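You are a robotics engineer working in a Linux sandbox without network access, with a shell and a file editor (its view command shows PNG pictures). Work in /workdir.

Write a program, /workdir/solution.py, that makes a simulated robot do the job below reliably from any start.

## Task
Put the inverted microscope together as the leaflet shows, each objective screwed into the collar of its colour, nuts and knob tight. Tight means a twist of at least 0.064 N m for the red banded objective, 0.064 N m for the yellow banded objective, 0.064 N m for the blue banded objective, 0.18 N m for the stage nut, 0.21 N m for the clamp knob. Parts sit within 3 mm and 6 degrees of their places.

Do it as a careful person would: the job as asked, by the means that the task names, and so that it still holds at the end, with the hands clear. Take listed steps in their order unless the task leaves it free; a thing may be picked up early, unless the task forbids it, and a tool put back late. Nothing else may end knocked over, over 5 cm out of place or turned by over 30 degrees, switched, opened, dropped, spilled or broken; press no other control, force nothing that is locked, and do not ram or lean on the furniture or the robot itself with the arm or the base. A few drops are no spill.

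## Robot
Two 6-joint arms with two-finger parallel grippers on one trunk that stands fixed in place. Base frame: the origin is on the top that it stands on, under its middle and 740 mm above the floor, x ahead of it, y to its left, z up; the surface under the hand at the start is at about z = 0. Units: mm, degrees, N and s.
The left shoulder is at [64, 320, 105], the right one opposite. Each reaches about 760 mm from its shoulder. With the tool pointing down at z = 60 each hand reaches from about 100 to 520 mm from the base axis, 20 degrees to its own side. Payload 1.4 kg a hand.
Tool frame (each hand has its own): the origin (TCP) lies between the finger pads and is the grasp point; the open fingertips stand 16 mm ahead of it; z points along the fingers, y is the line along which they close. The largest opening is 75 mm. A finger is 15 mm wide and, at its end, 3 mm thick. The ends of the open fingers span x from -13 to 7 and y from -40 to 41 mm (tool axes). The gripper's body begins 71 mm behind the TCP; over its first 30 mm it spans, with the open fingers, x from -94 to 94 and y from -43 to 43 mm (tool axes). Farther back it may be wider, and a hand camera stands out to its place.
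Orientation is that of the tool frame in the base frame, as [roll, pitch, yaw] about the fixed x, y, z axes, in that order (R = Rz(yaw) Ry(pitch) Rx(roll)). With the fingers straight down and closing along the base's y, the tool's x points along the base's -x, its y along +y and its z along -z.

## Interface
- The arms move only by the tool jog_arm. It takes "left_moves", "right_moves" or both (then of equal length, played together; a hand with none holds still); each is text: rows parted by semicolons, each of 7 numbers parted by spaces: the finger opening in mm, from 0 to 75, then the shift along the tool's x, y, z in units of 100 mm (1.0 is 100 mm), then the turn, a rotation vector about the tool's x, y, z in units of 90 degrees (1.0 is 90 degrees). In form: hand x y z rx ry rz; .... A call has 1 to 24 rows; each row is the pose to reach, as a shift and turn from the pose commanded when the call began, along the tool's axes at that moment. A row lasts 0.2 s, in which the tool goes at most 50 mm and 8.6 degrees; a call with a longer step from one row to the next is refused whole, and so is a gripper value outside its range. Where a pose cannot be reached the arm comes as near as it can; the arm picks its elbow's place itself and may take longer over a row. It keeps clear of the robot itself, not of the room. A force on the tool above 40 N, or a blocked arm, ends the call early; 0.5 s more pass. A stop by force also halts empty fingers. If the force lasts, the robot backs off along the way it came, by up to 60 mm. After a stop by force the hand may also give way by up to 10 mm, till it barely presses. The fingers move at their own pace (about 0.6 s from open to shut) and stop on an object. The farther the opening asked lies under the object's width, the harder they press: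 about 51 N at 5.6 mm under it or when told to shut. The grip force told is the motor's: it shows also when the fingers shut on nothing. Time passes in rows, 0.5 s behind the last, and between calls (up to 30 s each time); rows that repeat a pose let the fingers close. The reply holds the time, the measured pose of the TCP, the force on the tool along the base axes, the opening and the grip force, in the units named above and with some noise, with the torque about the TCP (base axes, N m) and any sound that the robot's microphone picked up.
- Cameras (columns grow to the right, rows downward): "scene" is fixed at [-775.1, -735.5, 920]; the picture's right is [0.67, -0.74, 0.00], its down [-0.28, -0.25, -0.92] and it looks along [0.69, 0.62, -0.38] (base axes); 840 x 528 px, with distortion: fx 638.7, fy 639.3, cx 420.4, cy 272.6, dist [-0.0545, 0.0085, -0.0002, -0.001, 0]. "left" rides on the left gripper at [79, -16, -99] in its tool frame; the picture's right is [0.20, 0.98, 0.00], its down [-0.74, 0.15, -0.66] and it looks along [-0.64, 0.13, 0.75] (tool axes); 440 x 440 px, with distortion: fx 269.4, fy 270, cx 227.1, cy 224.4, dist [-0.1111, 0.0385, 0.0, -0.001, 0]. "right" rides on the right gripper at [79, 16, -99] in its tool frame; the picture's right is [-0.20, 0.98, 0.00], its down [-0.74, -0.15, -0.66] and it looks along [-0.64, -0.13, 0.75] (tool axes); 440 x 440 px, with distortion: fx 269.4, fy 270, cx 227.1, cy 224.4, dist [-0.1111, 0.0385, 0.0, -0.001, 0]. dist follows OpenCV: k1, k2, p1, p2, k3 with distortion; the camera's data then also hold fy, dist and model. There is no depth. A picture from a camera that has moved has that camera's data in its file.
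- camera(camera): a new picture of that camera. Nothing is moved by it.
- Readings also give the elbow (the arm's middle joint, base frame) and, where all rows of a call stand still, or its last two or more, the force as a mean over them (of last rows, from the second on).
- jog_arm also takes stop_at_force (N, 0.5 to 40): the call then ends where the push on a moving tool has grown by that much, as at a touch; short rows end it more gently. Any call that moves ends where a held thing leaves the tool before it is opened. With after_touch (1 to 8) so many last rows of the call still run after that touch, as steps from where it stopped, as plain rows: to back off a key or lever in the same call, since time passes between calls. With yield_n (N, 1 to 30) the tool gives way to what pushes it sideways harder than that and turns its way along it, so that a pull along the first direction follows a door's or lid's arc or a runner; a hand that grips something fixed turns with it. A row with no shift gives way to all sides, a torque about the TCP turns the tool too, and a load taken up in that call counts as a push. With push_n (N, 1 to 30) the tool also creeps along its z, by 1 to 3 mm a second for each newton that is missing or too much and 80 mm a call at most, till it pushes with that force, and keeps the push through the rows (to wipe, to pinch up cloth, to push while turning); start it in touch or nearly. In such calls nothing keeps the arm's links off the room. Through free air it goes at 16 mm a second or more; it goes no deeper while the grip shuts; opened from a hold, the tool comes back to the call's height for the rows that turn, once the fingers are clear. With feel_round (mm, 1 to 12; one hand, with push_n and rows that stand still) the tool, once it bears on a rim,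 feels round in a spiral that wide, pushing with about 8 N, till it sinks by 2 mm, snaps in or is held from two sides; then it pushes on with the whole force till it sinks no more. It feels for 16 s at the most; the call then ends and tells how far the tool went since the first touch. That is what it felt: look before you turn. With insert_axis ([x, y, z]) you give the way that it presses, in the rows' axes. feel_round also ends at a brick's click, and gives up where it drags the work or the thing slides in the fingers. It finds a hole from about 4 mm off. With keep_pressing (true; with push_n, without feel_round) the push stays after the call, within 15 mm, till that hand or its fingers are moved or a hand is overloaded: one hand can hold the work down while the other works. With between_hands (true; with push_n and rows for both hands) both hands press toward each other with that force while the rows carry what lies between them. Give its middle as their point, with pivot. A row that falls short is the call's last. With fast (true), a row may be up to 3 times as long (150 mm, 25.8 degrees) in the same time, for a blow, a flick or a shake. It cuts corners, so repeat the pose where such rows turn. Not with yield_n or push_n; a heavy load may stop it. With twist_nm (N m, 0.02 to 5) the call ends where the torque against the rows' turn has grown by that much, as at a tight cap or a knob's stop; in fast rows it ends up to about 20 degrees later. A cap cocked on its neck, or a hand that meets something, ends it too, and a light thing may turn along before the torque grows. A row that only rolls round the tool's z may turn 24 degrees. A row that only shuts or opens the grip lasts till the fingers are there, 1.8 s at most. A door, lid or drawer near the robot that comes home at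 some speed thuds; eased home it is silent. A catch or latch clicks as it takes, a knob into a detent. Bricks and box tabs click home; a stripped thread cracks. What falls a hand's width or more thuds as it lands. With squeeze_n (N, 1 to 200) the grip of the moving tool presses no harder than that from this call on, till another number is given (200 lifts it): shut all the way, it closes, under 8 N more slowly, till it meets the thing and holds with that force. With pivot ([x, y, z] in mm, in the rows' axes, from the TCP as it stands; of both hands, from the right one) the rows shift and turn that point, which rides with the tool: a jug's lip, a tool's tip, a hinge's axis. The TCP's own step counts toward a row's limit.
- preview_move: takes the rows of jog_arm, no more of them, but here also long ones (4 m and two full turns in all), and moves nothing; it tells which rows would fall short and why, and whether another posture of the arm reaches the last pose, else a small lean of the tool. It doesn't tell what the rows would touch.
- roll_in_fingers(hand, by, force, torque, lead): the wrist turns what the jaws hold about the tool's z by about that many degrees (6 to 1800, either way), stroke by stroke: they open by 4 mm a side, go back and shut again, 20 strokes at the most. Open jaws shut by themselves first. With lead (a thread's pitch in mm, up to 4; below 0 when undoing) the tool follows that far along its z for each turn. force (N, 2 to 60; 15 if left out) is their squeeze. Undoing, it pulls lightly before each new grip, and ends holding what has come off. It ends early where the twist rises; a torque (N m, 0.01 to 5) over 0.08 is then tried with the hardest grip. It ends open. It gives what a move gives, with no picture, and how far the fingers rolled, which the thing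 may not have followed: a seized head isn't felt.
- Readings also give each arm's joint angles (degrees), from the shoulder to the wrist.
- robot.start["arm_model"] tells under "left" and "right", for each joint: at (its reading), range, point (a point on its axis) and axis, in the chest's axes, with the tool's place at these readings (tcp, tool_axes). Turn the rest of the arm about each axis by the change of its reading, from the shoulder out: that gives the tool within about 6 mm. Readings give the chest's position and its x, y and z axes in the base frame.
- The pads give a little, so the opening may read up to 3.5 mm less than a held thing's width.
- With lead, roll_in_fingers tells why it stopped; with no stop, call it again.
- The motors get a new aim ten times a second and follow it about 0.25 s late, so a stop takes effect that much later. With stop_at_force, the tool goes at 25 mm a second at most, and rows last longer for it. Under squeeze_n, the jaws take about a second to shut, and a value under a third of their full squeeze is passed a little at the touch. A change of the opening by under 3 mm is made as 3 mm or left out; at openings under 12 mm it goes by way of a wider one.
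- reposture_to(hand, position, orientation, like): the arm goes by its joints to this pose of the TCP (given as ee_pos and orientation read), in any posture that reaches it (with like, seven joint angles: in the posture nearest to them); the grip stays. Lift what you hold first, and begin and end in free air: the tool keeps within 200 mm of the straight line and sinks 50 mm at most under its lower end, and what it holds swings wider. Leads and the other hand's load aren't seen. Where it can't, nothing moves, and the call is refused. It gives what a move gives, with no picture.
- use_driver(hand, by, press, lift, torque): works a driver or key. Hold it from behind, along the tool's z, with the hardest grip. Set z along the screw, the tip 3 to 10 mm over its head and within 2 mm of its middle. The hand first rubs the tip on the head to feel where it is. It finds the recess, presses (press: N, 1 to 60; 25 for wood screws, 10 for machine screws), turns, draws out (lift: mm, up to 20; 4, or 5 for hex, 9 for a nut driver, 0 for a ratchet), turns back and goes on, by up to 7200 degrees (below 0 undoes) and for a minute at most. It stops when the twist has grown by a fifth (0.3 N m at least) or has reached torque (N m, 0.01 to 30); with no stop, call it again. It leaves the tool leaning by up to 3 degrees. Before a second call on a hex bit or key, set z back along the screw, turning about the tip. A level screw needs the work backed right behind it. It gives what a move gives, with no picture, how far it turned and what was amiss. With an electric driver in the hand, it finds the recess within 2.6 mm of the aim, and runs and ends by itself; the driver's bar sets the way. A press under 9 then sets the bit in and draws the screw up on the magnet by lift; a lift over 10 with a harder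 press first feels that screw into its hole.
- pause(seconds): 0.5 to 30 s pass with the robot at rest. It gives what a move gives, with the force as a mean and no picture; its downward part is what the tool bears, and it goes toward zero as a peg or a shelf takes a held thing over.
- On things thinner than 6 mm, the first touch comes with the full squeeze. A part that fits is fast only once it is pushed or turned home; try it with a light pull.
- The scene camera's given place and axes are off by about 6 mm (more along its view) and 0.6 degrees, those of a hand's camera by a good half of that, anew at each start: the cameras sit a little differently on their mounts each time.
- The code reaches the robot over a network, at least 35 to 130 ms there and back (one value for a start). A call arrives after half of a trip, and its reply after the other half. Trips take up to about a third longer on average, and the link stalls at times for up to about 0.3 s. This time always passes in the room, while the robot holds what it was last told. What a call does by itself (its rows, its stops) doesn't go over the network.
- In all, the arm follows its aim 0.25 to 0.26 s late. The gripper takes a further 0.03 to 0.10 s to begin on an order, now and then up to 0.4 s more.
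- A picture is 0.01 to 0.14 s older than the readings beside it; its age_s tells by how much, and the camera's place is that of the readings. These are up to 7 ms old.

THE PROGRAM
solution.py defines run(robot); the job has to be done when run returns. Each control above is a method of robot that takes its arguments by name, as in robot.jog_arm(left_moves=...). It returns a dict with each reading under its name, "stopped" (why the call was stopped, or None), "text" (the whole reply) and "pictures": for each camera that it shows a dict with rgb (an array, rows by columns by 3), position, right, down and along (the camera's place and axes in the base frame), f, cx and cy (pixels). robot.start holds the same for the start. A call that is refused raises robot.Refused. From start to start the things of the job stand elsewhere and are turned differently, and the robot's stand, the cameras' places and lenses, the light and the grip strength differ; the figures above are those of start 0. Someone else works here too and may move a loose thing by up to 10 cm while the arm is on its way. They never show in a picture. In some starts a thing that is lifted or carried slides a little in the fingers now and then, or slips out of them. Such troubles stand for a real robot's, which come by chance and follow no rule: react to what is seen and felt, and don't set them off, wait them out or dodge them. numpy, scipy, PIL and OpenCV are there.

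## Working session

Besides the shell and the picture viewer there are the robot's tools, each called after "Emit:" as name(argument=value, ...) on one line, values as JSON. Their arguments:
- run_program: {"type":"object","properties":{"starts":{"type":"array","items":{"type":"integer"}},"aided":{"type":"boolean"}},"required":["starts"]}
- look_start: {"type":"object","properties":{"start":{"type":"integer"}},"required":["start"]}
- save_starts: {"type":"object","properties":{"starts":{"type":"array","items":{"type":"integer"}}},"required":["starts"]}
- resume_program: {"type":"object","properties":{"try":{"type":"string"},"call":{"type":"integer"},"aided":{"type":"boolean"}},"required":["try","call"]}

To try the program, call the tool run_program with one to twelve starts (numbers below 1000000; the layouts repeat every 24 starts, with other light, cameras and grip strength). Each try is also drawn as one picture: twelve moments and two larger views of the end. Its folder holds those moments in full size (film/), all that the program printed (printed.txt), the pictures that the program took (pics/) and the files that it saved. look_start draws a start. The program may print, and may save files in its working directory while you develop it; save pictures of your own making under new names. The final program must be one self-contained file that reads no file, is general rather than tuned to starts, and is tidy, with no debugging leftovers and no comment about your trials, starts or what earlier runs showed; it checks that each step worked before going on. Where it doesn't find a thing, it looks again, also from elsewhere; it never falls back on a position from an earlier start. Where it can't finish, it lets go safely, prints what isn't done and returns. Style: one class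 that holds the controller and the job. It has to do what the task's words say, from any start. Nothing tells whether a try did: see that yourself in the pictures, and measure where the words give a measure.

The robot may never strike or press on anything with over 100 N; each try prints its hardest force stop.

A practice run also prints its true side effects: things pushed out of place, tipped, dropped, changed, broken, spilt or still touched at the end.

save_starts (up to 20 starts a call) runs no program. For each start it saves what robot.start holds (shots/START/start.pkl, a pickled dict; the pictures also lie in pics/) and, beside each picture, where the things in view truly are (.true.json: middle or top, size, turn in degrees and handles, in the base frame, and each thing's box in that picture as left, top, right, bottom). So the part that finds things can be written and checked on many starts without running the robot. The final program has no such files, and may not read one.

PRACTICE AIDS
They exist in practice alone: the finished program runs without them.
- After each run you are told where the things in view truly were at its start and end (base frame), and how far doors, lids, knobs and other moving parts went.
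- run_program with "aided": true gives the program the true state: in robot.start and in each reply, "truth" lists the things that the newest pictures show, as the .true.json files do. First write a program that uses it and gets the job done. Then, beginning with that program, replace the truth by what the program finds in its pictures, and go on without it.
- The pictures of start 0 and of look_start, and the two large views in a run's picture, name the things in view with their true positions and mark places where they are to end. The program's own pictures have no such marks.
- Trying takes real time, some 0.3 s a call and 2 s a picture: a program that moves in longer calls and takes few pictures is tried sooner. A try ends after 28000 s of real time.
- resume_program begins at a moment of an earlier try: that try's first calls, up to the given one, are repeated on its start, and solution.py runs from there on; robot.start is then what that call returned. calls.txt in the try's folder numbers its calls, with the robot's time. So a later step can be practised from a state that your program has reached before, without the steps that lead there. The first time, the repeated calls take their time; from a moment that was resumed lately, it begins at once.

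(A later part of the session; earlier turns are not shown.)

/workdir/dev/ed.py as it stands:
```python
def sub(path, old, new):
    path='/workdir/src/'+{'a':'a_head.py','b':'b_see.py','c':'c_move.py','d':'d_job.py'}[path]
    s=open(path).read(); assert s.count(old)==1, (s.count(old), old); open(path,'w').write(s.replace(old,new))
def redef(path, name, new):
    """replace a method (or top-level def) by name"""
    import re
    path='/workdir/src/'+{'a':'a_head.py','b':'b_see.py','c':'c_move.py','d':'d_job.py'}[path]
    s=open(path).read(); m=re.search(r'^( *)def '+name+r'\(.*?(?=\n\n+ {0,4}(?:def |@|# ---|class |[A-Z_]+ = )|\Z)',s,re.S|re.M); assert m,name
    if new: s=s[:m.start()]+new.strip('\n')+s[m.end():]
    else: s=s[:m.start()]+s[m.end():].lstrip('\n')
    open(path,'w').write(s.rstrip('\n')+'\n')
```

```bash
cd /workdir; cat dev/fix3.py; cat dev/u17.py; cat dev/mc5.py; cat dev/u14.py; cat dev/off.py
```

```text
from ed import *
redef('b','grip_at','''
def grip_at(tip, width, turns=ROUND, ahead=0., aside=0., handicap=0, skew=0, cant=0, slack=16, squeeze=200, squash=0):
    """A grip: the fingertips' height, the part's width there, the hand's headings and its offset from the part's axis.

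    With a skew the fingers come down that much out of line, and turn the part as they close.
    With a cant the hand leans that much to its side. The fingers open wider than the part by the slack.
    """
    gap = min(width + slack + .6 * abs(skew), 75)
    tip = max(tip, 2 + gap / 2 * np.sin(np.radians(abs(cant))))
    return Record(place=(ahead, aside, tip), tip=tip, width=width, turns=np.array(turns), handicap=handicap, skew=skew,
                  cant=cant, squeeze=squeeze, squash=squash, gap=gap)
''')
sub('b','''    if half < 30:
        GRIPS[kind] += [grip_at(tip, 2 * half, [90 * side], aside=side * (half - along), handicap=20, squeeze=20)
                        for side in (1, -1)]
''','''    if half < 30:
        askew = min(25, 250 / half)
        GRIPS[kind] += [grip_at(tip, width, ALONG, skew=skew, cant=cant, slack=9, handicap=30 + abs(skew), **softness)
                        for cant in (18, -18) for skew in (0, 25, -25)]
        GRIPS[kind] += [grip_at(tip, 2 * half, [90 * side], ahead, side * (half - along), skew=skew, slack=16 - abs(ahead),
                                handicap=20 + 2 * abs(ahead) + abs(skew), squeeze=20)
                        for side in (1, -1) for ahead, skew in ((0, 0), *grid((5, -5), (0, askew, -askew)))]
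''')
sub('b','''    return spin(Z, style.turns) @ pose(style.place) @ shift(Z, lowest) @ spin(Y, 180 - pitch) @ inverse(PAD)
''','''    lean = spin(X, style.cant) @ spin(Y, 180 - pitch)
    return spin(Z, style.turns) @ pose(style.place) @ shift(Z, lowest) @ lean @ inverse(PAD)
''')
sub('b','''        if arm.held:
            self.track(view, arm.held, PAD''','''        if arm.held and arm.held.kind == 'lamp pillar':
            self.check_slide(view, arm.held)
        if arm.held:
            self.track(view, arm.held, PAD''')
sub('b','''    def forget(self, thing):
''','''    def check_slide(self, view, thing):
        """Fit the held pillar at every height in the fingers, and shift it there if one fits clearly better."""
        frame, cov, trials = thing.frame, self.cov.copy(), []
        gripped_at = (inverse(frame @ twist(self.state[thing.slots])) @ PAD)[2, 3]
        self.loosen(thing, (2, .3, 2, .5, 2, .4), PAD)
        for lift in (0, *gripped_at - np.arange(100, 152, 3)):
            thing.frame = frame @ shift(Z, lift)
            fit = self.match(view, [thing], WIDE)
            merit = fit.quality.get(id(thing), 0) * self.appraise(view, thing, fit.state)
            trials.append(Record(merit=merit + .08 * (abs(lift) < 5), lift=lift, frame=thing.frame, fit=fit))
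        best = max(trials, key=lambda trial: trial.merit)
        self.log('slide', best.lift, best.merit, max(t.merit for t in trials if abs(t.lift - best.lift) > 7))
        if abs(best.lift) < 5 or best.merit < .3:
            thing.frame, self.cov = frame, cov
        else:
            thing.frame = best.frame
            self.believe(best.fit)

    def forget(self, thing):
''')
sub('d','''    def strain(self, arm, tools, axis, rise, gap, things):
        """How awkward each of some hand poses is, with its approach along an axis; infinite where impossible."""
''','''    def strain(self, arm, tools, axis, rise, gap, things, daring=0):
        """How awkward each of some hand poses is, with its approach along an axis; infinite where impossible.

        The margins round things are cut by `daring`.
        """
''')
sub('d',"self.room(arm, joints[spare > 2], gap, things, -8)\n","self.room(arm, joints[spare > 2], gap, things, -8) + daring\n")
sub('d','''    def plan(self, thing, start, seat, clear=RISE, without=()):
        """The best arm and grip to take a part from one pose to another. The cost is infinite if there is none."""
''','''    def plan(self, thing, start, seat, clear=RISE, without=(), daring=0):
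        """The best arm and grip to take a part from one pose to another. The cost is infinite if there is none.

        The right arm reaches the stand only at a stretch, where it is too soft for close fits.
        """
''')
sub('d','''        for arm in self.arms:
            for style in GRIPS[thing.kind]:
''','''        for arm in self.arms:
            stretch = 25 * (arm.name == 'right' and seat[2, 3] > 40)
            for style in GRIPS[thing.kind]:
''')
sub('d',"rise, style.gap, others)\n                tools","rise, style.gap, others, daring)\n                tools")
sub('d',"PITCHES[:, None, None] / 7 + style.handicap\n","PITCHES[:, None, None] / 7 + style.handicap + stretch\n")
sub('d',"def move_aside(self, thing, planner, limit=np.inf):","def move_aside(self, thing, planner, limit=np.inf, daring=0):")
sub('d',"        plans = {i: self.plan(thing, here, spots[i]) for i in np.argsort(onward)[:16] if onward[i] < limit - 10}\n",
 "        plans = {i: self.plan(thing, here, spots[i], daring=daring) for i in np.argsort(onward)[:16] if onward[i] < limit - 10}\n")
sub('d','''            if np.isinf(self.plan(thing, here, here).cost) and not self.make_room(thing):
                break
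''','''            if np.isinf(self.plan(thing, here, here).cost) and not self.make_room(thing):
                if not any(self.move_aside(thing, planner, daring=daring) for daring in (2, 4.5)):
                    break
''')
sub('d','''                self.back_off(arm, 10 + max((arm.entry - self.tool(arm))[:3, 3] @ arm.way_out, 10))
''','''                self.back_off(arm, (45 if arm.held else 10) + max((arm.entry - self.tool(arm))[:3, 3] @ arm.way_out, 10))
''')
from off import *
import re
r='046_start22'
L=open(rundir(r)+'/log.txt').read(); n=re.search(r'\[(\d+) \d+s\] CK stage nut 1 done',L)[1]
A=restore(f'{rundir(r)}/ck/{n}.pkl')
lf=A.known('leaflet')[0]; F=A.place_of(lf)
th=[t for t in A.known('stage nut') if t.carrier is None][0]
th.kind='stage nut on its side'
for yaw in (90,110):
    A.put(th,F@pose((-16,-18,0),yaw*Z),ON_TABLE); here=A.place_of(th)
    style=GRIPS[th.kind][4]; arm=A.arms[0]
    g=here@spin(Z,style.skew)@grip_poses(style,PITCHES)
    poses=shift(Z,np.array([0,.3,1])*RISE)@g[...,None,:,:]; j,sp=A.joints_for(arm,poses)
    print('spare',sp.min(-1).ravel().round())
    for name,things in (('leaflet',[lf]),('rest',A.others(th,lf)),('none',[])):
        print(name); print(A.room(arm,j,style.gap,things,-8)[:,0].T.round())
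    print(j[4,0,0])
from mc3 import *
def best2(A,th,styles,pitches,cants=(0,),snug=0):
    F=A.place_of(th); fixed=[k for k in A.others(th) if k.carrier is not None or k.kind in('stand','leaflet')]; b=-99
    h=POSTURES[th.kind].rest; zc=(h@pose(MODELS[th.part].centre))[2,3]
    for arm in A.arms:
        for st in styles:
          gap=st.gap-snug
          for c in cants:
            low=max(0,abs(np.sin(np.radians(c)))*(gap/2+2)-(st.tip-2))
            g=F@spin(Z,st.skew)@pose(zc*Z,c*X)@shift(Z,low-zc)@grip_poses(st,np.array(pitches))
            j,sp=A.joints_for(arm,shift(Z,np.array([0,.3,1])*RISE)@g[...,None,:,:]); ok=sp.min(-1)>2
            if ok.any():
                room=A.room(arm,j[ok],gap,fixed,-8); b=max(b,np.minimum(room.min(-1),room[...,-1]-6).max())
    return b
R=[]; C=pickle.load(open('mc3b.pkl','rb'))
import re
r='046_start22'; n=re.search(r'\[(\d+) \d+s\] CK stage nut 1 done',open(rundir(r)+'/log.txt').read())[1]; ck=f'{rundir(r)}/ck/{n}.pkl'; A=restore(ck)
j=[j for j,t in enumerate(A.things) if t.kind=='stage nut' and t.carrier is None][0]
C+=[(ck,j,'stage nut on its side',A.place_of(A.known('leaflet')[0])@pose((-13,-18,0),y*Z)) for y in (85,95)]
NEG=[-28,-21,-14,-7]; ALL=NEG+list(PITCHES)
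for c in C:
    A,th=load(c); F=c[3]; G=GRIPS[th.kind]; s0=G[0]; ends=G[3:]
    se=[grip_at(s.tip,s.width,s.turns,aside=s.place[1],skew=k) for s in ends for k in (25,-25)]
    sa=[grip_at(s.tip,s.width,s.turns,ahead=a,aside=s.place[1],skew=k) for s in ends for k in (0,25,-25) for a in (5,-5)]
    r=[best2(A,th,G,PITCHES),best2(A,th,G,PITCHES,snug=8),best2(A,th,G[:1],PITCHES,(-18,18),8),best2(A,th,G[:3],PITCHES,(-18,18),8),best2(A,th,se,PITCHES,snug=8),best2(A,th,sa,PITCHES,snug=8),best2(A,th,G,NEG,snug=8),best2(A,th,G[:3],ALL,(-18,18),8)]
    R.append(r); print(th.part[:10].ljust(10),F[:2,3].round(),np.round(r))
R=np.array(R); names='now snug cant cant+skew skewends ahead neg cant+skew+neg'.split()
for m in (1.2,-2,-5):
    print(m,{n:int((R[:,[0,1,i]].max(1)>m).sum()) for i,n in enumerate(names)},'cant+skew+skewends',(R[:,[1,3,4]].max(1)>m).sum(),'all',(R.max(1)>m).sum(),'of',len(R))
from off import *
import re
step=[s for s in STEPS if s.name=='lamp pillar'][0]
for r in ['035_start11','035_start4','035_start5','040_start26','040_start27','040_start30','044_start29','044_start35','044_start52','046_start51','046_start54','040_start38','035_start19']:
    L=open(rundir(r)+'/log.txt').read(); n=re.search(r'\[(\d+) \d+s\] CK culture dish done',L)[1]
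    A=restore(f'{rundir(r)}/ck/{n}.pkl'); th=A.known('lamp pillar')[0]; arms=A.arms; out=[]
    if th.kind!=th.part: continue
    for a in arms:
        A.arms=arms; 
        others=A.others(th); seat=A.seat_of(step); start=A.place_of(th)
        best=[]
        for style in GRIPS['lamp pillar']:
            grips=grip_poses(style,PITCHES)
            t=A.strain(a,start@grips,Z,RISE,style.gap,others); g=A.strain(a,(seat@spin(Z,[0,180]))@grips[:,:,None],Z,step.clear,style.width+10,others)
            best.append((t.min(),g.min(),(t[...,None]+g+PITCHES[:,None,None]/7).min()))
        out.append(np.min(best,0).round())
    print(r,'pillar',start[:2,3].round(),'seat',seat[:2,3].round(),'left take/give/both',out[0],'right',out[1])
import sys,pickle,time,os
import numpy as np
np.set_printoptions(precision=2,suppress=True,linewidth=180)
for f in sorted(os.listdir('/workdir/src')):
    if f[0] in 'abcd' and f.endswith('.py'): SRC=globals().get('SRC','')+open('/workdir/src/'+f).read()
open('/tmp/sol.py','w').write(SRC); sys.path.insert(0,'/tmp')
from sol import *
import sol
def overlay(A,view,scale=2,gain=1.3,extra=(),state=None,box=(0,0,440,400),text=''):
    im=cv2.resize((np.clip(view.image/255*gain,0,1)**.8*255).astype('uint8'),None,fx=scale,fy=scale,interpolation=cv2.INTER_CUBIC)
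    st=A.state if state is None else state
    sc=A.scene(view.arm,st)+[(MODELS[k],inverse(A.camera(view.arm,st))@T) for k,T in extra]
    e=trace(view,sc,range(len(sc)),3)
    for u,o in zip((e.pixel+.5)*scale-.5,e.owner): cv2.circle(im,(int(u[0]*16),int(u[1]*16)),12,(255,0,255) if o<len(sc)-len(extra) else (255,255,0),-1,cv2.LINE_AA,4)
    im=np.ascontiguousarray(im[int(box[1]*scale):int(box[3]*scale),int(box[0]*scale):int(box[2]*scale)][::-1,::-1]); cv2.putText(im,text,(3,14),0,.5,(255,255,0)); return im
def save(name,ims,cols=2):
    h=max(i.shape[0] for i in ims); w=max(i.shape[1] for i in ims); M=np.zeros((h*((len(ims)+cols-1)//cols),w*cols,3),'uint8')
    for k,i in enumerate(ims): M[h*(k//cols):h*(k//cols)+i.shape[0],w*(k%cols):w*(k%cols)+i.shape[1]]=i
    cv2.imwrite(name,M[:,:,::-1])
class Fake:
    def __init__(s,start): s.start=start; s.next=start
    def camera(s,camera): return s.next
import json,glob,copy
def rundir(r): return sorted(glob.glob(f'/workdir/runs/{r}*'))[-1]
import functools
@functools.cache
def replies(r): return pickle.load(open(rundir(r)+'/replies.pkl','rb'))
def picfile(r,n):
    cams=[x[0] for x in replies(r) if x[1]=='camera']; fs=sorted(glob.glob(f'{rundir(r)}/pics/*.png'),key=lambda f:int(f.split('/')[-1].split('_')[0]))
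    return fs[len(fs)-len(cams)+cams.index(n)]
def shot(r,n):
    f=picfile(r,n); d=json.load(open(f[:-4]+'.json')); d['rgb']=cv2.imread(f)[:,:,::-1]; return {'pictures':{f.split('_')[-1][:-4]:d}}
def restore(path):
    n,d=pickle.load(open(path,'rb')); A=Assembler.__new__(Assembler); vars(A).update(d); A.robot=Fake(None)
    for t in A.things: vars(t).setdefault('part',t.kind); vars(t).setdefault('fell',False); vars(t).setdefault('last',None); vars(t).setdefault('proven',t.trust>1)
    for a in A.arms: vars(a).setdefault('entry',shift(Z,60)@A.tool(a))
    return A
def _log(A,*w):
    if VERB[0]: print(*[round(float(x),2) if isinstance(x,(float,np.floating)) else ' '.join(f'{k.split()[-1]}{100*m:.0f}' for k,m in x) if isinstance(x,list) and x and isinstance(x[0],tuple) else x for x in w if not isinstance(x,Record)])
VERB=[1]; Assembler.log=_log
def feed(A,r,n):
    """make the next picture be call n of run r"""
    R={x[0]:x for x in replies(r)}; k=max([k for k in R if k<n and 'left_finger_gap' in R[k][3]],default=None)
    if k: A.note(R[k][3])
    A.robot.next=shot(r,n); return A.arms[R[n][2]['camera']=='right']
def merits(A,view): return ' '.join(f"{t.kind}:{100*view.merit[id(t)]:.0f}" for t in A.known() if id(t) in view.merit)
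class Done(Exception): pass
class Replay:
    """gives the recorded replies, whatever is asked; raises Done after call `end`"""
    Refused=KeyError
    def __init__(s,r,n,end): s.r,s.n,s.end=r,n,end; s.R={x[0]:x for x in replies(r)}; s.last=[x[3] for x in replies(r) if x[0]<=n and x[1]!='camera'][-1]
    def jog_arm(s,**k):
        if s.R[s.n+1][1]!='camera': s.n+=1; s.last=s.R[s.n][3]
        return s.last
    pause=jog_arm
    def camera(s,camera):
        while s.R[s.n+1][1]!='camera': s.jog_arm(); s.A.note(s.last)
        s.n+=1
        if s.n>s.end: raise Done
        return shot(s.r,s.n)
def replay(r,ck,end,go=None):
    A=restore(f'{rundir(r)}/ck/{ck}.pkl'); A.robot=Replay(r,ck,end); A.robot.A=A; look=A.look; A.views=[]
    def l(*a,**k): v=look(*a,**k); A.views.append((A.robot.n,v)); v.maps={}; return v
    A.look=l
    try: (go or (lambda A:[A.fit(s) for s in STEPS if s.name not in A.fitted]))(A)
    except Done: pass
    return A
def fresh(r,end=10**6):
    """an Assembler at the start of run r, fed by its recorded replies"""
    d=rundir(r); E=pickle.load(open(d+'/end.pkl','rb'))[1]; R=replies(r); first=[x[3] for x in R if x[1]=='jog_arm'][0]
    st=dict(first); st['chest position']=[0,0,0]; st['arm_model']={a.name:{'point':[a.base[:3,3]]} for a in E['arms']}; st['pictures']={}
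    for a in E['arms']:
        p=json.load(open(f'{d}/pics/000_{a.name}.json')); st['pictures'][a.name]=p
        T=Assembler.camera_pose(p)@inverse(a.mount); st[a.name+'_ee_pos']=T[:3,3]; st[a.name+'_orientation']=Rotation.from_matrix(T[:3,:3]).as_euler('xyz',degrees=True)
    rob=Replay.__new__(Replay); rob.r,rob.n,rob.end=r,0,end; rob.R={x[0]:x for x in R}; rob.last=st; rob.start=st
    A=Assembler(rob); rob.A=A; look=A.look; A.views=[]
    def l(*a,**k): v=look(*a,**k); A.views.append((rob.n,v)); v.maps={}; return v
    A.look=l; return A
def until(f,*a):
    try: f(*a)
    except Done: pass
```

```bash
cd /workdir; cat src/d_job.py
```

```text
    # ------------------------------------------------------------ choosing grips

    def strain(self, arm, tools, axis, rise, gap, things, daring=0):
        """How awkward each of some hand poses is, with its approach along an axis; infinite where impossible.

        The margins round things are cut by `daring`.
        """
        poses = shift(axis, np.array([0, .3, 1]) * rise) @ tools[..., None, :, :]
        joints, spare = self.joints_for(arm, poses)
        spare, room = spare.min(-1), np.zeros(poses.shape[:-2])
        if (spare > 2).any():
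            room[spare > 2] = self.room(arm, joints[spare > 2], gap, things, -8) + daring
        room = np.minimum(room.min(-1), room[..., -1] - 6)
        cost = 40 / np.clip(spare, 2, 20) + 40 / np.clip(room, 1, 10) + abs(joints[..., 0, 4:]) @ [1 / 10, 1 / 30]
        return np.where(room > 1.2, cost + 12 * (arm.name == 'right'), np.inf)

    def others(self, *things):
        return [other for other in self.known() if not any(other is thing for thing in things)]

    def plan(self, thing, start, seat, clear=RISE, without=(), daring=0):
        """The best arm and grip to take a part from one pose to another. The cost is infinite if there is none.

        The right arm reaches the stand only at a stretch, where it is too soft for close fits.
        """
        others, period, top = self.others(thing, *without), PERIOD.get(thing.kind), 2 * MODELS[thing.kind].centre[2]
        seats = seat @ spin(Z, np.arange(0, 360, period or 15))
        plans = []
        for arm in self.arms:
            stretch = 25 * (arm.name == 'right' and seat[2, 3] > 40)
            for style in GRIPS[thing.kind]:
                grips, skew, rise = grip_poses(style, PITCHES), spin(Z, style.skew), max(RISE, top + 15 - style.tip)
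                taking = self.strain(arm, start @ skew @ grips, start[:3, 2], rise, style.gap, others, daring)
                tools = seats @ grips[:, :None if period else 1, None]
                giving = self.strain(arm, tools, seat[:3, 2], clear, min(style.width + 10, 75), others)
                cost = taking[..., None] + giving + PITCHES[:, None, None] / 7 + style.handicap + stretch
                pitch, turn, which = np.unravel_index(cost.argmin(), cost.shape)
                plans.append(Record(cost=cost.min(), arm=arm, style=style, grip=skew @ grips[pitch, turn], gap=style.gap,
                                    rise=rise, pitch=PITCHES[pitch],
                                    seated=inverse(seat) @ tools[pitch, turn if period else 0, which]))
        return min(plans, key=lambda plan: plan.cost)

    def plan_strokes(self, thing):
        """The arm and grip for turning a screwed part, and the longest stroke that they allow."""
        style, plans = GRIPS[thing.kind][0], []
        grips, gap = grip_poses(style, PITCHES), style.width + 10
        for arm in self.arms:
            strain = self.strain(arm, self.place_of(thing) @ grips, Z, 25, gap, self.others(thing))
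            sweeps = np.maximum.accumulate([np.roll(strain, k, -1) for k in range(15)], 0)
            cost = sweeps + (400 / (np.arange(15) - .9).clip(.1))[:, None, None] + PITCHES[:, None] / 7
            count, pitch, turn = np.unravel_index(cost.argmin(), cost.shape)
            plans.append(Record(cost=cost.min(), arm=arm, style=style, grip=grips[pitch, turn], gap=gap, rise=25,
                                pitch=PITCHES[pitch], stroke=15 * count))
        return min(plans, key=lambda plan: plan.cost)

    def plan_tipping(self, thing, start):
        """The arm and grip for a fallen part that lean halfway toward where it is to be tipped."""
        style, pitches, posture = GRIPS[thing.kind][0], np.array([50, 45, -35, -40]), POSTURES[thing.kind]
        grips, plans = grip_poses(style, pitches), []
        from_top = (inverse(posture.rest) @ grips)[..., 2, 2] < 0
        for arm in self.arms:
            cost = self.strain(arm, start @ grips, Z, RISE, style.gap, self.others(thing))
            cost[~from_top & (posture.nearer == thing.part)] = np.inf
            pitch, turn = np.unravel_index(cost.argmin(), cost.shape)
            plans.append(Record(cost=cost.min(), arm=arm, style=style, grip=grips[pitch, turn], gap=style.gap, rise=RISE,
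                                pitch=pitches[pitch]))
        return min(plans, key=lambda plan: plan.cost)

    def free_spots(self, thing, arm):
        """Poses for a part on free table in front of an arm, the roomiest first."""
        body, first = MODELS[thing.kind], -80 if arm.name == 'left' else -10
        heading, reach, turn = self.random.uniform((first, 200, 0), (80, 480, 360), (4000, 3)).T
        spots = arm.base @ spin(Z, heading) @ shift(X, reach) @ spin(Z, turn) @ pose(-body.centre * [1, 1, 0])
        points = carry(spots, cover(body, np.eye(4))[:, :3])
        room = np.minimum.reduce([self.distance_to(self.others(thing), points), norm(points[..., :2]) - 110,
                                  norm((points - arm.base[:3, 3])[..., :2]) - 130]).min(1)
        return spots[np.argsort(-room)[:(room > 25).sum()]]

    # ------------------------------------------------------------ picking up

    def confirm(self, arm, thing):
        """Look at a thing again, and give it up if it is not where it was."""
        kind, before = thing.kind, self.place_of(thing)
        merit = self.look(arm).merit.get(id(thing), .5)
        if merit < (.45 if thing.carrier is None else .25) and thing.frame is not None and thing.trust < 2:
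            self.forget(thing)
        change = untwist(inverse(before) @ self.place_of(thing))
        if thing.kind != kind or norm(change[:3]) > 12 or norm(change[3:]) > 10:
            raise RuntimeError(f'the {kind} has been moved')

    def reach_for(self, thing, plan):
        """Put the open fingers round a part."""
        arm = plan.arm
        self.give_way_to(arm)
        for count in range(9):
            if self.doubt(arm, self.place_of(thing) @ plan.grip, thing) < max(4, 2 * count - 2):
                break
            points = np.array([self.place_of(other)[:3, 3] for other in self.known()])
            self.vantage(arm, points, np.exp(-norm(points - self.place_of(thing)[:3, 3]) / 150))
        else:
            raise RuntimeError(f'the {arm.name} camera finds nothing to go by')
        arm.opening = plan.gap
        self.travel(arm, self.place_of(thing) @ shift(Z, plan.rise) @ plan.grip)
        arm.entry, arm.way_out = self.tool(arm), self.place_of(thing)[:3, 2]
        for height in (2, 0, 0):
            if height or norm(self.pad_offset(thing, plan)[:3]) > 1.6:
                if height:
                    self.confirm(arm, thing)
                arm.aim = arm.read
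                if self.slide(arm, self.place_of(thing) @ shift(Z, height) @ plan.grip, stop_at_force=15):
                    raise RuntimeError(f'the fingers met something beside the {thing.kind}')
                if height:
                    self.confirm(arm, thing)

    def pad_offset(self, thing, plan):
        """From the pads to where they should be on a part."""
        return untwist(inverse(self.tool(plan.arm) @ PAD) @ self.place_of(thing) @ plan.grip @ PAD)

    def take(self, thing, plan):
        arm, style = plan.arm, plan.style
        self.log('plan', thing.kind, arm.name, 'cost', plan.cost, 'pitch', plan.pitch, 'width', style.width, 'skew', style.skew, self.joints_for(arm, self.place_of(thing) @ plan.grip)[0].round())
        self.reach_for(thing, plan)
        self.set_fingers(arm, 0, style.squeeze)
        offset = self.pad_offset(thing, plan)
        self.log('gripped', arm.gap, style.width, offset, self.robot.last[arm.name + '_gripper_force'])
        if not -5 - style.squash < arm.gap - style.width < 3:
            self.set_fingers(arm, plan.gap)
            raise RuntimeError(f'the fingers missed the {thing.kind}')
        in_hand = PAD @ twist(offset * [1, 0, 1, 0, 1, 0]) @ inverse(plan.grip @ PAD) @ spin(Z, style.skew)
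        self.put(thing, in_hand, (2, .3, .6, .7, 1.5, .7), arm, PAD @ spin(Y, plan.pitch))
        arm.held, arm.width, arm.least_gap, thing.trust = thing, style.width, style.width - 6 - style.squash, 0
        self.back_off(arm, plan.rise)
        self.look(arm)
        thing.trust, thing.proven = 2, True
        self.log('in hand', self.pad_offset(thing, plan), arm.gap, arm.force)

    # ------------------------------------------------------------ putting on

    def seat_of(self, step):
        return self.place_of(self.fitted[step.host]) @ step.seat if step.host else step.seat

    def miss(self, thing, step):
        """A part's offset from its seat, leaving out turns that make no difference."""
        offset = inverse(self.seat_of(step)) @ self.place_of(thing)
        return untwist(offset @ spin(Z, -idle_turn(thing.kind, offset)))

    def hand_for(self, arm, step, height, plan=None):
        """The pose of a hand that holds its part at some height over the seat."""
        seat, in_hand = self.seat_of(step), inverse(self.tool(arm)) @ self.place_of(arm.held)
        offset = plan.seated @ in_hand if plan else inverse(seat) @ self.place_of(arm.held)
        return seat @ pose(height * Z, idle_turn(step.kind, offset) * Z) @ step.tilt @ inverse(in_hand)

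    def line_up(self, arm, step):
        """Bring a held part right over its seat, and look at both."""
        self.slide(arm, self.hand_for(arm, step, step.depth + 7), stop_at_force=15)
        self.look(arm)
        arm.aim = arm.aim @ twist(untwist(inverse(arm.aim) @ arm.read) / 2)
        self.log('lined', self.miss(arm.held, step))

    def insert(self, arm, step):
        """Lower a held part into its seat. Where it bears on a rim, lift it and try a little to the side."""
        thing = arm.held
        for attempt in range(14):
            self.line_up(arm, step)
            if norm(self.miss(thing, step)[:2]) > 8:
                continue
            seat = self.seat_of(step)
            depthwise = unit(np.cross(np.cross(seat[:3, 2], (self.place_of(thing) - self.camera(arm))[:3, 3]), seat[:3, 2]))
            aside = seat[:3, :3] @ spin(Z, 137.5 * attempt)[:3, 0] * np.sqrt(max(attempt - 1, 0)) * .7
            aside = pose(aside + depthwise * (.6 * aside @ depthwise - UNDERSHOOT.get(thing.kind, 0)))
            self.slide(arm, aside @ self.hand_for(arm, step, step.depth + 2.5), .06, hold=1)
            self.log('  above', self.miss(thing, step), arm.force)
            arm.aim, idle = arm.read, arm.force
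            self.creep(arm, aside @ self.hand_for(arm, step, step.depth - 4))
            self.log('pecked', aside[:3, 3], self.miss(thing, step), arm.force)
            if self.miss(thing, step)[2] < step.depth - 1.8 and self.press_home(arm, step, aside, idle):
                return
            self.back_off(arm, step.depth + 7 - self.miss(thing, step)[2])
        raise RuntimeError(f'the {step.name} does not find its seat')

    def press_home(self, arm, step, aside, idle):
        """Push a part that has entered its seat on in short steps, until it is seen to be down.

        The hand gives way to side forces, and nothing that is wedged is forced.
        The long pillar, once it is well in, is left to slide home by its weight.
        """
        thing, axis = arm.held, self.seat_of(step)[:3, 2]
        for _ in range(int(step.depth / 3) + 8):
            push = (arm.force - idle) @ axis
            side = arm.force - idle - push * axis
            give = pose(unit(side) * np.clip(.3 * (norm(side) - 2), 0, 2.5))
            if self.miss(thing, step)[2] < step.rest + .5 or push > 9:
                merit, miss = self.look(arm).merit.get(id(thing), .5), self.miss(thing, step)
                self.log('seen', self.miss(thing, step))
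                if merit < .3 or norm(miss[:2]) > 6 or step.depth > 15 and miss[2] > step.depth - 8:
                    break
                allowed = np.interp(push, (9, 22), (1.7, np.clip((step.depth - step.rest) / 2, 1.7, 3)))
                if miss[2] < step.rest + allowed or step.kind == 'lamp pillar':
                    return True
                if push > 25 or norm(miss[3:5]) > 4 and step.kind != 'eyecup':
                    break
            self.creep(arm, give @ aside @ self.hand_for(arm, step, max(self.miss(thing, step)[2] - 5, step.rest - 2)))
            self.log('pressed', self.miss(thing, step), arm.force - idle, untwist(inverse(arm.read) @ arm.aim))
        return False

    def place(self, thing, step, plan):
        """Carry a held part to its seat or to a spot on the table, and let go of it there."""
        arm = plan.arm
        self.travel(arm, self.hand_for(arm, step, step.clear, plan))
        self.look(arm)
        arm.aim, arm.entry, arm.way_out = arm.read, self.tool(arm), self.seat_of(step)[:3, 2]
        self.log('CK', step.name, 'brought')
        if step.host:
            self.insert(arm, step)
        else:
            self.line_up(arm, step)
            self.slide(arm, self.hand_for(arm, step, -2.5), .06, stop_at_force=15)
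        self.settle(thing, step, step.rest, self.miss(thing, step)[5])
        arm.held = None
        self.let_go(arm, arm.width, max(step.clear, 25))
        self.inspect(arm, thing, step, step.rest)

    def settle(self, thing, step, height, turn=0):
        """Take a part to rest in its seat, and allow for all under it having shifted."""
        seated, lean = step.seat @ pose(height * Z, turn * Z), LEAN.get(thing.kind, .25)
        self.put(thing, seated, (.25, .25, 1.2, lean, lean, 1.5) if step.host else ON_TABLE, self.fitted.get(step.host))
        for link in self.ancestry(thing.carrier):
            lean = LEAN.get(link.kind, .1) / 2
            self.loosen(link, (.15, .15, .3 * (link.carrier is not None), lean, lean, .1 + lean), link.frame)

    def let_go(self, arm, width, rise):
        self.slide(arm, self.tool(arm), hold=0)
        self.set_fingers(arm, width + 10)
        self.back_off(arm, rise)

    def inspect(self, arm, thing, step, height, least_merit=.3):
        """Look whether a part that was let go rests in its seat or nearby.

        In doubt it is looked at from elsewhere too, and the clearest sight of it decides.
        """
        marks, sights = carry(self.seat_of(step), MODELS[thing.kind].centre * [[1, 1, 1], [1, 1, 2]]), []
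        for attempt in range(3):
            if attempt:
                self.vantage(arm, marks, [1, 1])
                self.settle(thing, step, height)
            for spread in ((0, 0, max(3, step.depth / 5), 0, 0, 1) if step.host else (3, 3, 0, 0, 0, 3), (4, 4, 4, 4, 4, 2)):
                merit = self.look(arm, thing, spread).merit.get(id(thing), 0)
                if merit > .45 or thing.frame is None:
                    break
            self.log('inspected', thing.frame is not None and self.miss(thing, step), merit)
            if thing.frame is not None:
                if merit > .45 and (not step.host or self.sits(thing, step, height)):
                    return
                sights.append((merit, thing.frame @ twist(self.state[thing.slots])))
        merit, frame = max(sights, key=lambda sight: sight[0], default=(0, None))
        if merit < least_merit and not thing.tight:
            self.forget(thing)
            thing.fell = True
            raise RuntimeError(f'the {step.name} has left its seat')
        self.put(thing, frame, (1, 1, 1, .5, .5, 1.5), thing.carrier)
        if step.host and not self.sits(thing, step, height):
            raise RuntimeError(f'the {step.name} does not sit well')

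    def seek_in_seat(self, step):
        """Look whether a part that was lost right over its seat has dropped into it."""
        arm, seat = self.arms[0], self.seat_of(step)
        for thing in self.things:
            lost = thing.part == step.kind and thing.frame is None and thing.last is not None
            if lost and norm((thing.last - seat[:3, 3])[:2]) < 50:
                thing.kind, thing.last, thing.proven = thing.part, None, False
                self.settle(thing, step, step.rest)
                self.give_way_to(arm)
                self.vantage(arm, carry(seat, [MODELS[thing.kind].centre]), [1])
                self.inspect(arm, thing, step, step.rest, .46)

    def sits(self, thing, step, height):
        miss = self.miss(thing, step)
        return norm(miss[:2]) < 2.5 and miss[2] < max(height + 2.2, 3.2 * bool(step.twist)) and norm(miss[3:]) < 5.5

    # ------------------------------------------------------------ screwing

    def allow_play(self):
        """Allow for the part that a screw bears on, and those under it, having been dragged along."""
        bearer = [thing for thing in self.fitted.values() if thing.kind in SEAT_PLAY][-1]
        for link in self.ancestry(bearer)[:-1]:
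            self.loosen(link, SEAT_PLAY[link.kind], link.frame)

    def screw(self, thing, step):
        """Turn a part home, stroke by stroke, until the wrist measures well over the torque that makes it tight."""
        plan = self.plan_strokes(thing)
        self.log('strokes', plan.arm.name, plan.cost, 'pitch', plan.pitch, 'stroke', plan.stroke)
        if not np.isfinite(plan.cost):
            raise RuntimeError(f'there is no room to turn the {step.name}')
        arm, width = plan.arm, plan.style.width
        self.allow_play()
        self.reach_for(thing, plan)
        height = self.miss(thing, step)[2]
        start = spin(Z, idle_turn(step.kind, inverse(self.seat_of(step)) @ self.place_of(thing))) @ plan.grip

        def sweep(begin, end, drop, **options):
            turns = np.linspace(begin, end, 3 + int(abs(end - begin) / 6))
            way = self.reading_for(arm, self.seat_of(step) @ shift(Z, height - drop) @ spin(Z, -turns) @ start)
            stopped = self.follow(arm, np.array([arm.aim, *way[1:]]), **options)
            offset = inverse(self.seat_of(step)) @ self.tool(arm) @ inverse(start)
            return stopped, (60 - idle_turn(step.kind, offset)) % 360 - 60

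        enough = step.twist + .15
        for count in range(int(600 * step.rest / step.lead / plan.stroke) + 5):
            arm.opening, far = width - 4, height > 1.2 + step.lead * plan.stroke / 360
            stopped, turned = sweep(0, plan.stroke - 12, 1, pace=2 if far else 1.2, hold=0, fast=bool(far),
                                    twist_nm=.6 * step.twist + (.15 if far else .05))
            self.log('stroke', count, round(turned), height, (inverse(self.seat_of(step)) @ self.tool(arm) @ inverse(start))[:3, 3], arm.force, arm.torque[2], arm.gap)
            if arm.gap < width - 3.3:
                raise RuntimeError(f'the fingers missed the {step.name}')
            if stopped:
                arm.opening, nudge, torques = 0, 1.2 + 14 * step.twist, [0]
                for angle in np.arange(turned, min(turned + 11 * nudge, plan.stroke), nudge):
                    turned = sweep(angle, angle + nudge, 0, hold=2)[1]
                    torques = [torques[-1], arm.torque[2]]
                    self.log('   tighten', turned, arm.torque)
                    torque = (sum(torques) + min(torques)) / 3
                    if torque > enough:
                        print(f'The {step.name} is tight: the wrist reads {torque:.2f} N m.')
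                        self.log('CK', step.name, 'tight')
                        self.let_go(arm, width, 25)
                        self.allow_play()
                        thing.tight = True
                        return self.inspect(arm, thing, step, 0)
                enough = max(enough - .02 * (not far), step.twist + .08)
            drop = min(step.lead * turned / 360, max(height, 0))
            height -= drop
            thing.frame = thing.frame @ shift(Z, -drop)
            arm.opening = width + 10
            sweep(turned, 0, 0, pace=2.4, hold=1, fast=True)
            if count % 3 == 2:
                self.loosen(thing, (0, 0, 1, 0, 0, 0), thing.frame)
                self.allow_play()
                self.look(arm)
                arm.aim, height = arm.read, self.miss(thing, step)[2]
                self.log('  seen', self.miss(thing, step))
        raise RuntimeError(f'the {step.name} does not come tight')

    # ------------------------------------------------------------ the whole job

    def move_aside(self, thing, planner, limit=np.inf, daring=0):
        """Move a part to the free spot from which a planner finds it easiest to go on, if that costs less than a limit."""
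        here, spots = self.place_of(thing), self.free_spots(thing, self.arms[0])[:180:3]
        onward = np.array([planner(spot).cost for spot in spots])
        plans = {i: self.plan(thing, here, spots[i], daring=daring) for i in np.argsort(onward)[:16] if onward[i] < limit - 10}
        best = min(plans, key=lambda i: plans[i].cost + 2 * onward[i], default=None)
        if best is None or plans[best].cost >= limit:
            return False
        self.log('relay', thing.kind, untwist(spots[best]), limit, onward[best])
        self.take(thing, plans[best])
        self.place(thing, table_step(thing.kind, spots[best]), plans[best])
        self.log('CK', thing.kind, 'relayed')
        return True

    def make_room(self, thing):
        """Move aside a loose neighbour that is in the way of a part's grips. Tells whether there was one."""
        def onward(other):
            return lambda start: self.plan(other, start, start) if norm((start - here)[:3, 3]) > 150 else Record(cost=np.inf)

        here = self.place_of(thing)
        loose = [other for other in self.others(thing) if other.carrier is None and other.kind in GRIPS]
        plan = self.plan(thing, here, here, without=loose)
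        if np.isinf(plan.cost):
            return False
        near = [other for other in loose if norm((self.place_of(other) - here)[:3, 3]) < 250]
        alone = [other for other in near if np.isfinite(self.plan(thing, here, here, without=[other]).cost)]
        tool = (here @ plan.grip)[None]
        jointly = [other for other in near if np.isinf(self.strain(plan.arm, tool, Z, plan.rise, plan.gap, [other]))]
        return any(self.move_aside(other, onward(other)) for other in alone + jointly)

    def relay(self, thing, planner):
        """The plan that a planner makes for a part. If that is awkward, the part or its neighbours are first moved."""
        for _ in range(4):
            plan = planner(self.place_of(thing))
            if plan.cost > 60 and self.move_aside(thing, planner, plan.cost):
                plan = planner(self.place_of(thing))
            if np.isfinite(plan.cost):
                return plan
            here = self.place_of(thing)
            if np.isinf(self.plan(thing, here, here).cost) and not self.make_room(thing):
                if not any(self.move_aside(thing, planner, daring=daring) for daring in (2, 4.5)):
                    break
        raise RuntimeError(f'there is no grip for the {thing.kind}')

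    def stand_up(self, thing):
        """Tip a fallen part by a quarter turn toward upright, and put it on the table again."""
        plan = self.relay(thing, lambda start: self.plan_tipping(thing, start))
        self.take(thing, plan)
        part = inverse(self.tool(plan.arm)) @ self.place_of(thing) @ POSTURES[thing.kind].rest
        thing.kind = POSTURES[thing.kind].nearer
        frames = part @ spin(Z, [0] if thing.kind == thing.part else np.arange(360)) @ inverse(POSTURES[thing.kind].rest)
        self.put(thing, frames[frames[:, 2, 2].argmin()], (1, .3, 1, .7, 2, .7), plan.arm, PAD)
        self.set_down(plan.arm)
        self.log('CK', thing.kind, 'tipped')

    def fit(self, step):
        """Do one step of the leaflet, going on from wherever its part is now."""
        def candidates():
            return [thing for thing in self.known(step.kind) if not any(thing is done for done in self.fitted.values())]

        if self.known('stand'):
            self.seek_in_seat(step)
        for count in range(25):
            settled = all(thing.frame is not None for thing in self.things) and any(thing.trust > 0 for thing in candidates())
            if candidates() and self.known('stand') and (settled or count > 4):
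                break
            for thing in self.things:
                thing.fell |= thing.frame is None and count > 5
            self.explore()
        if not candidates():
            raise RuntimeError(f'the {step.name} cannot be found')
        thing = max(candidates(), key=lambda thing: (thing.carrier is not None, thing.trust, thing.kind == thing.part))
        while thing.kind != thing.part:
            self.stand_up(thing)
        if not (thing.tight or self.sits(thing, step, step.rest)):
            plan = self.relay(thing, lambda start: self.plan(thing, start, self.seat_of(step), step.clear))
            self.take(thing, plan)
            self.place(thing, step, plan)
        if step.twist:
            self.log('CK', step.name, 'on thread')
            self.screw(thing, step)
        self.fitted[step.name] = thing
        self.log('CK', step.name, 'done')

    def set_down(self, arm):
        """Put a held part on a near and roomy spot that its grip allows, as level as it allows."""
        thing, others = arm.held, self.others(arm.held)
        spots, grip = self.free_spots(thing, arm)[:600], inverse(self.place_of(thing)) @ self.tool(arm)
        crowding = 800 / self.distance_to(others, carry(spots, cover(MODELS[thing.kind], np.eye(4))[:, :3])).min(1)
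        for angle in sorted(range(-60, 61, 5), key=abs):
            step, tilt = table_step(thing.kind, None), pose(turn=angle * grip[:3, 1])
            step.tilt = shift(Z, max(0, -cover(MODELS[thing.kind], tilt)[:, 2].min())) @ tilt
            tools = spots @ step.tilt @ grip
            cost = self.strain(arm, tools, Z, RISE, arm.width + 10, others)
            if np.isfinite(cost).any():
                cost += 200 / np.clip(self.room(arm, self.joints_for(arm, tools)[0], arm.width + 10, others, -99), 1, 40)
                step.seat = spots[np.argmin(cost + crowding + norm(tools[:, :3, 3] - self.tool(arm)[:3, 3]) / 30)]
                self.log('set down', angle, cost.min())
                return self.place(thing, step, Record(arm=arm, seated=grip))
        raise RuntimeError(f'there is no place to put the {thing.kind} down')

    def recover(self):
        """Get both hands empty and into free air."""
        self.note(self.robot.pause(seconds=1))
        for arm in self.arms:
            arm.aim = arm.read
            self.check_load(arm)
            if not arm.held and not arm.parked:
                self.set_fingers(arm, max(arm.opening, arm.gap + 10 * (arm.opening < arm.gap)))
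            if arm.way_out is not None:
                self.back_off(arm, (45 if arm.held else 10) + max((arm.entry - self.tool(arm))[:3, 3] @ arm.way_out, 10))
            if arm.held:
                self.set_down(arm)

    def persist(self, action, *arguments, tries=8):
        """Do something, recovering from mishaps between tries. Tells whether it was done."""
        for attempt in range(tries):
            try:
                if attempt:
                    self.recover()
                action(*arguments)
                return True
            except (RuntimeError, ValueError, self.robot.Refused) as trouble:
                self.log('CK', 'TROUBLE', trouble)
                print(f'Trouble: {trouble}.')
        return False

    def withdraw(self):
        for arm in self.arms:
            self.park(arm)

    def assemble(self):
        if self.fitted or self.persist(self.survey):
            for step in STEPS:
                if step.name not in self.fitted and not self.persist(self.fit, step):
                    break
        self.persist(self.recover, tries=2)
        self.persist(self.withdraw)
        undone = [step.name for step in STEPS if step.name not in self.fitted]
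        print('Not done: ' + ', '.join(undone) + '.' if undone else 'The microscope is put together.')


def run(robot):
    Assembler(robot).assemble()
```

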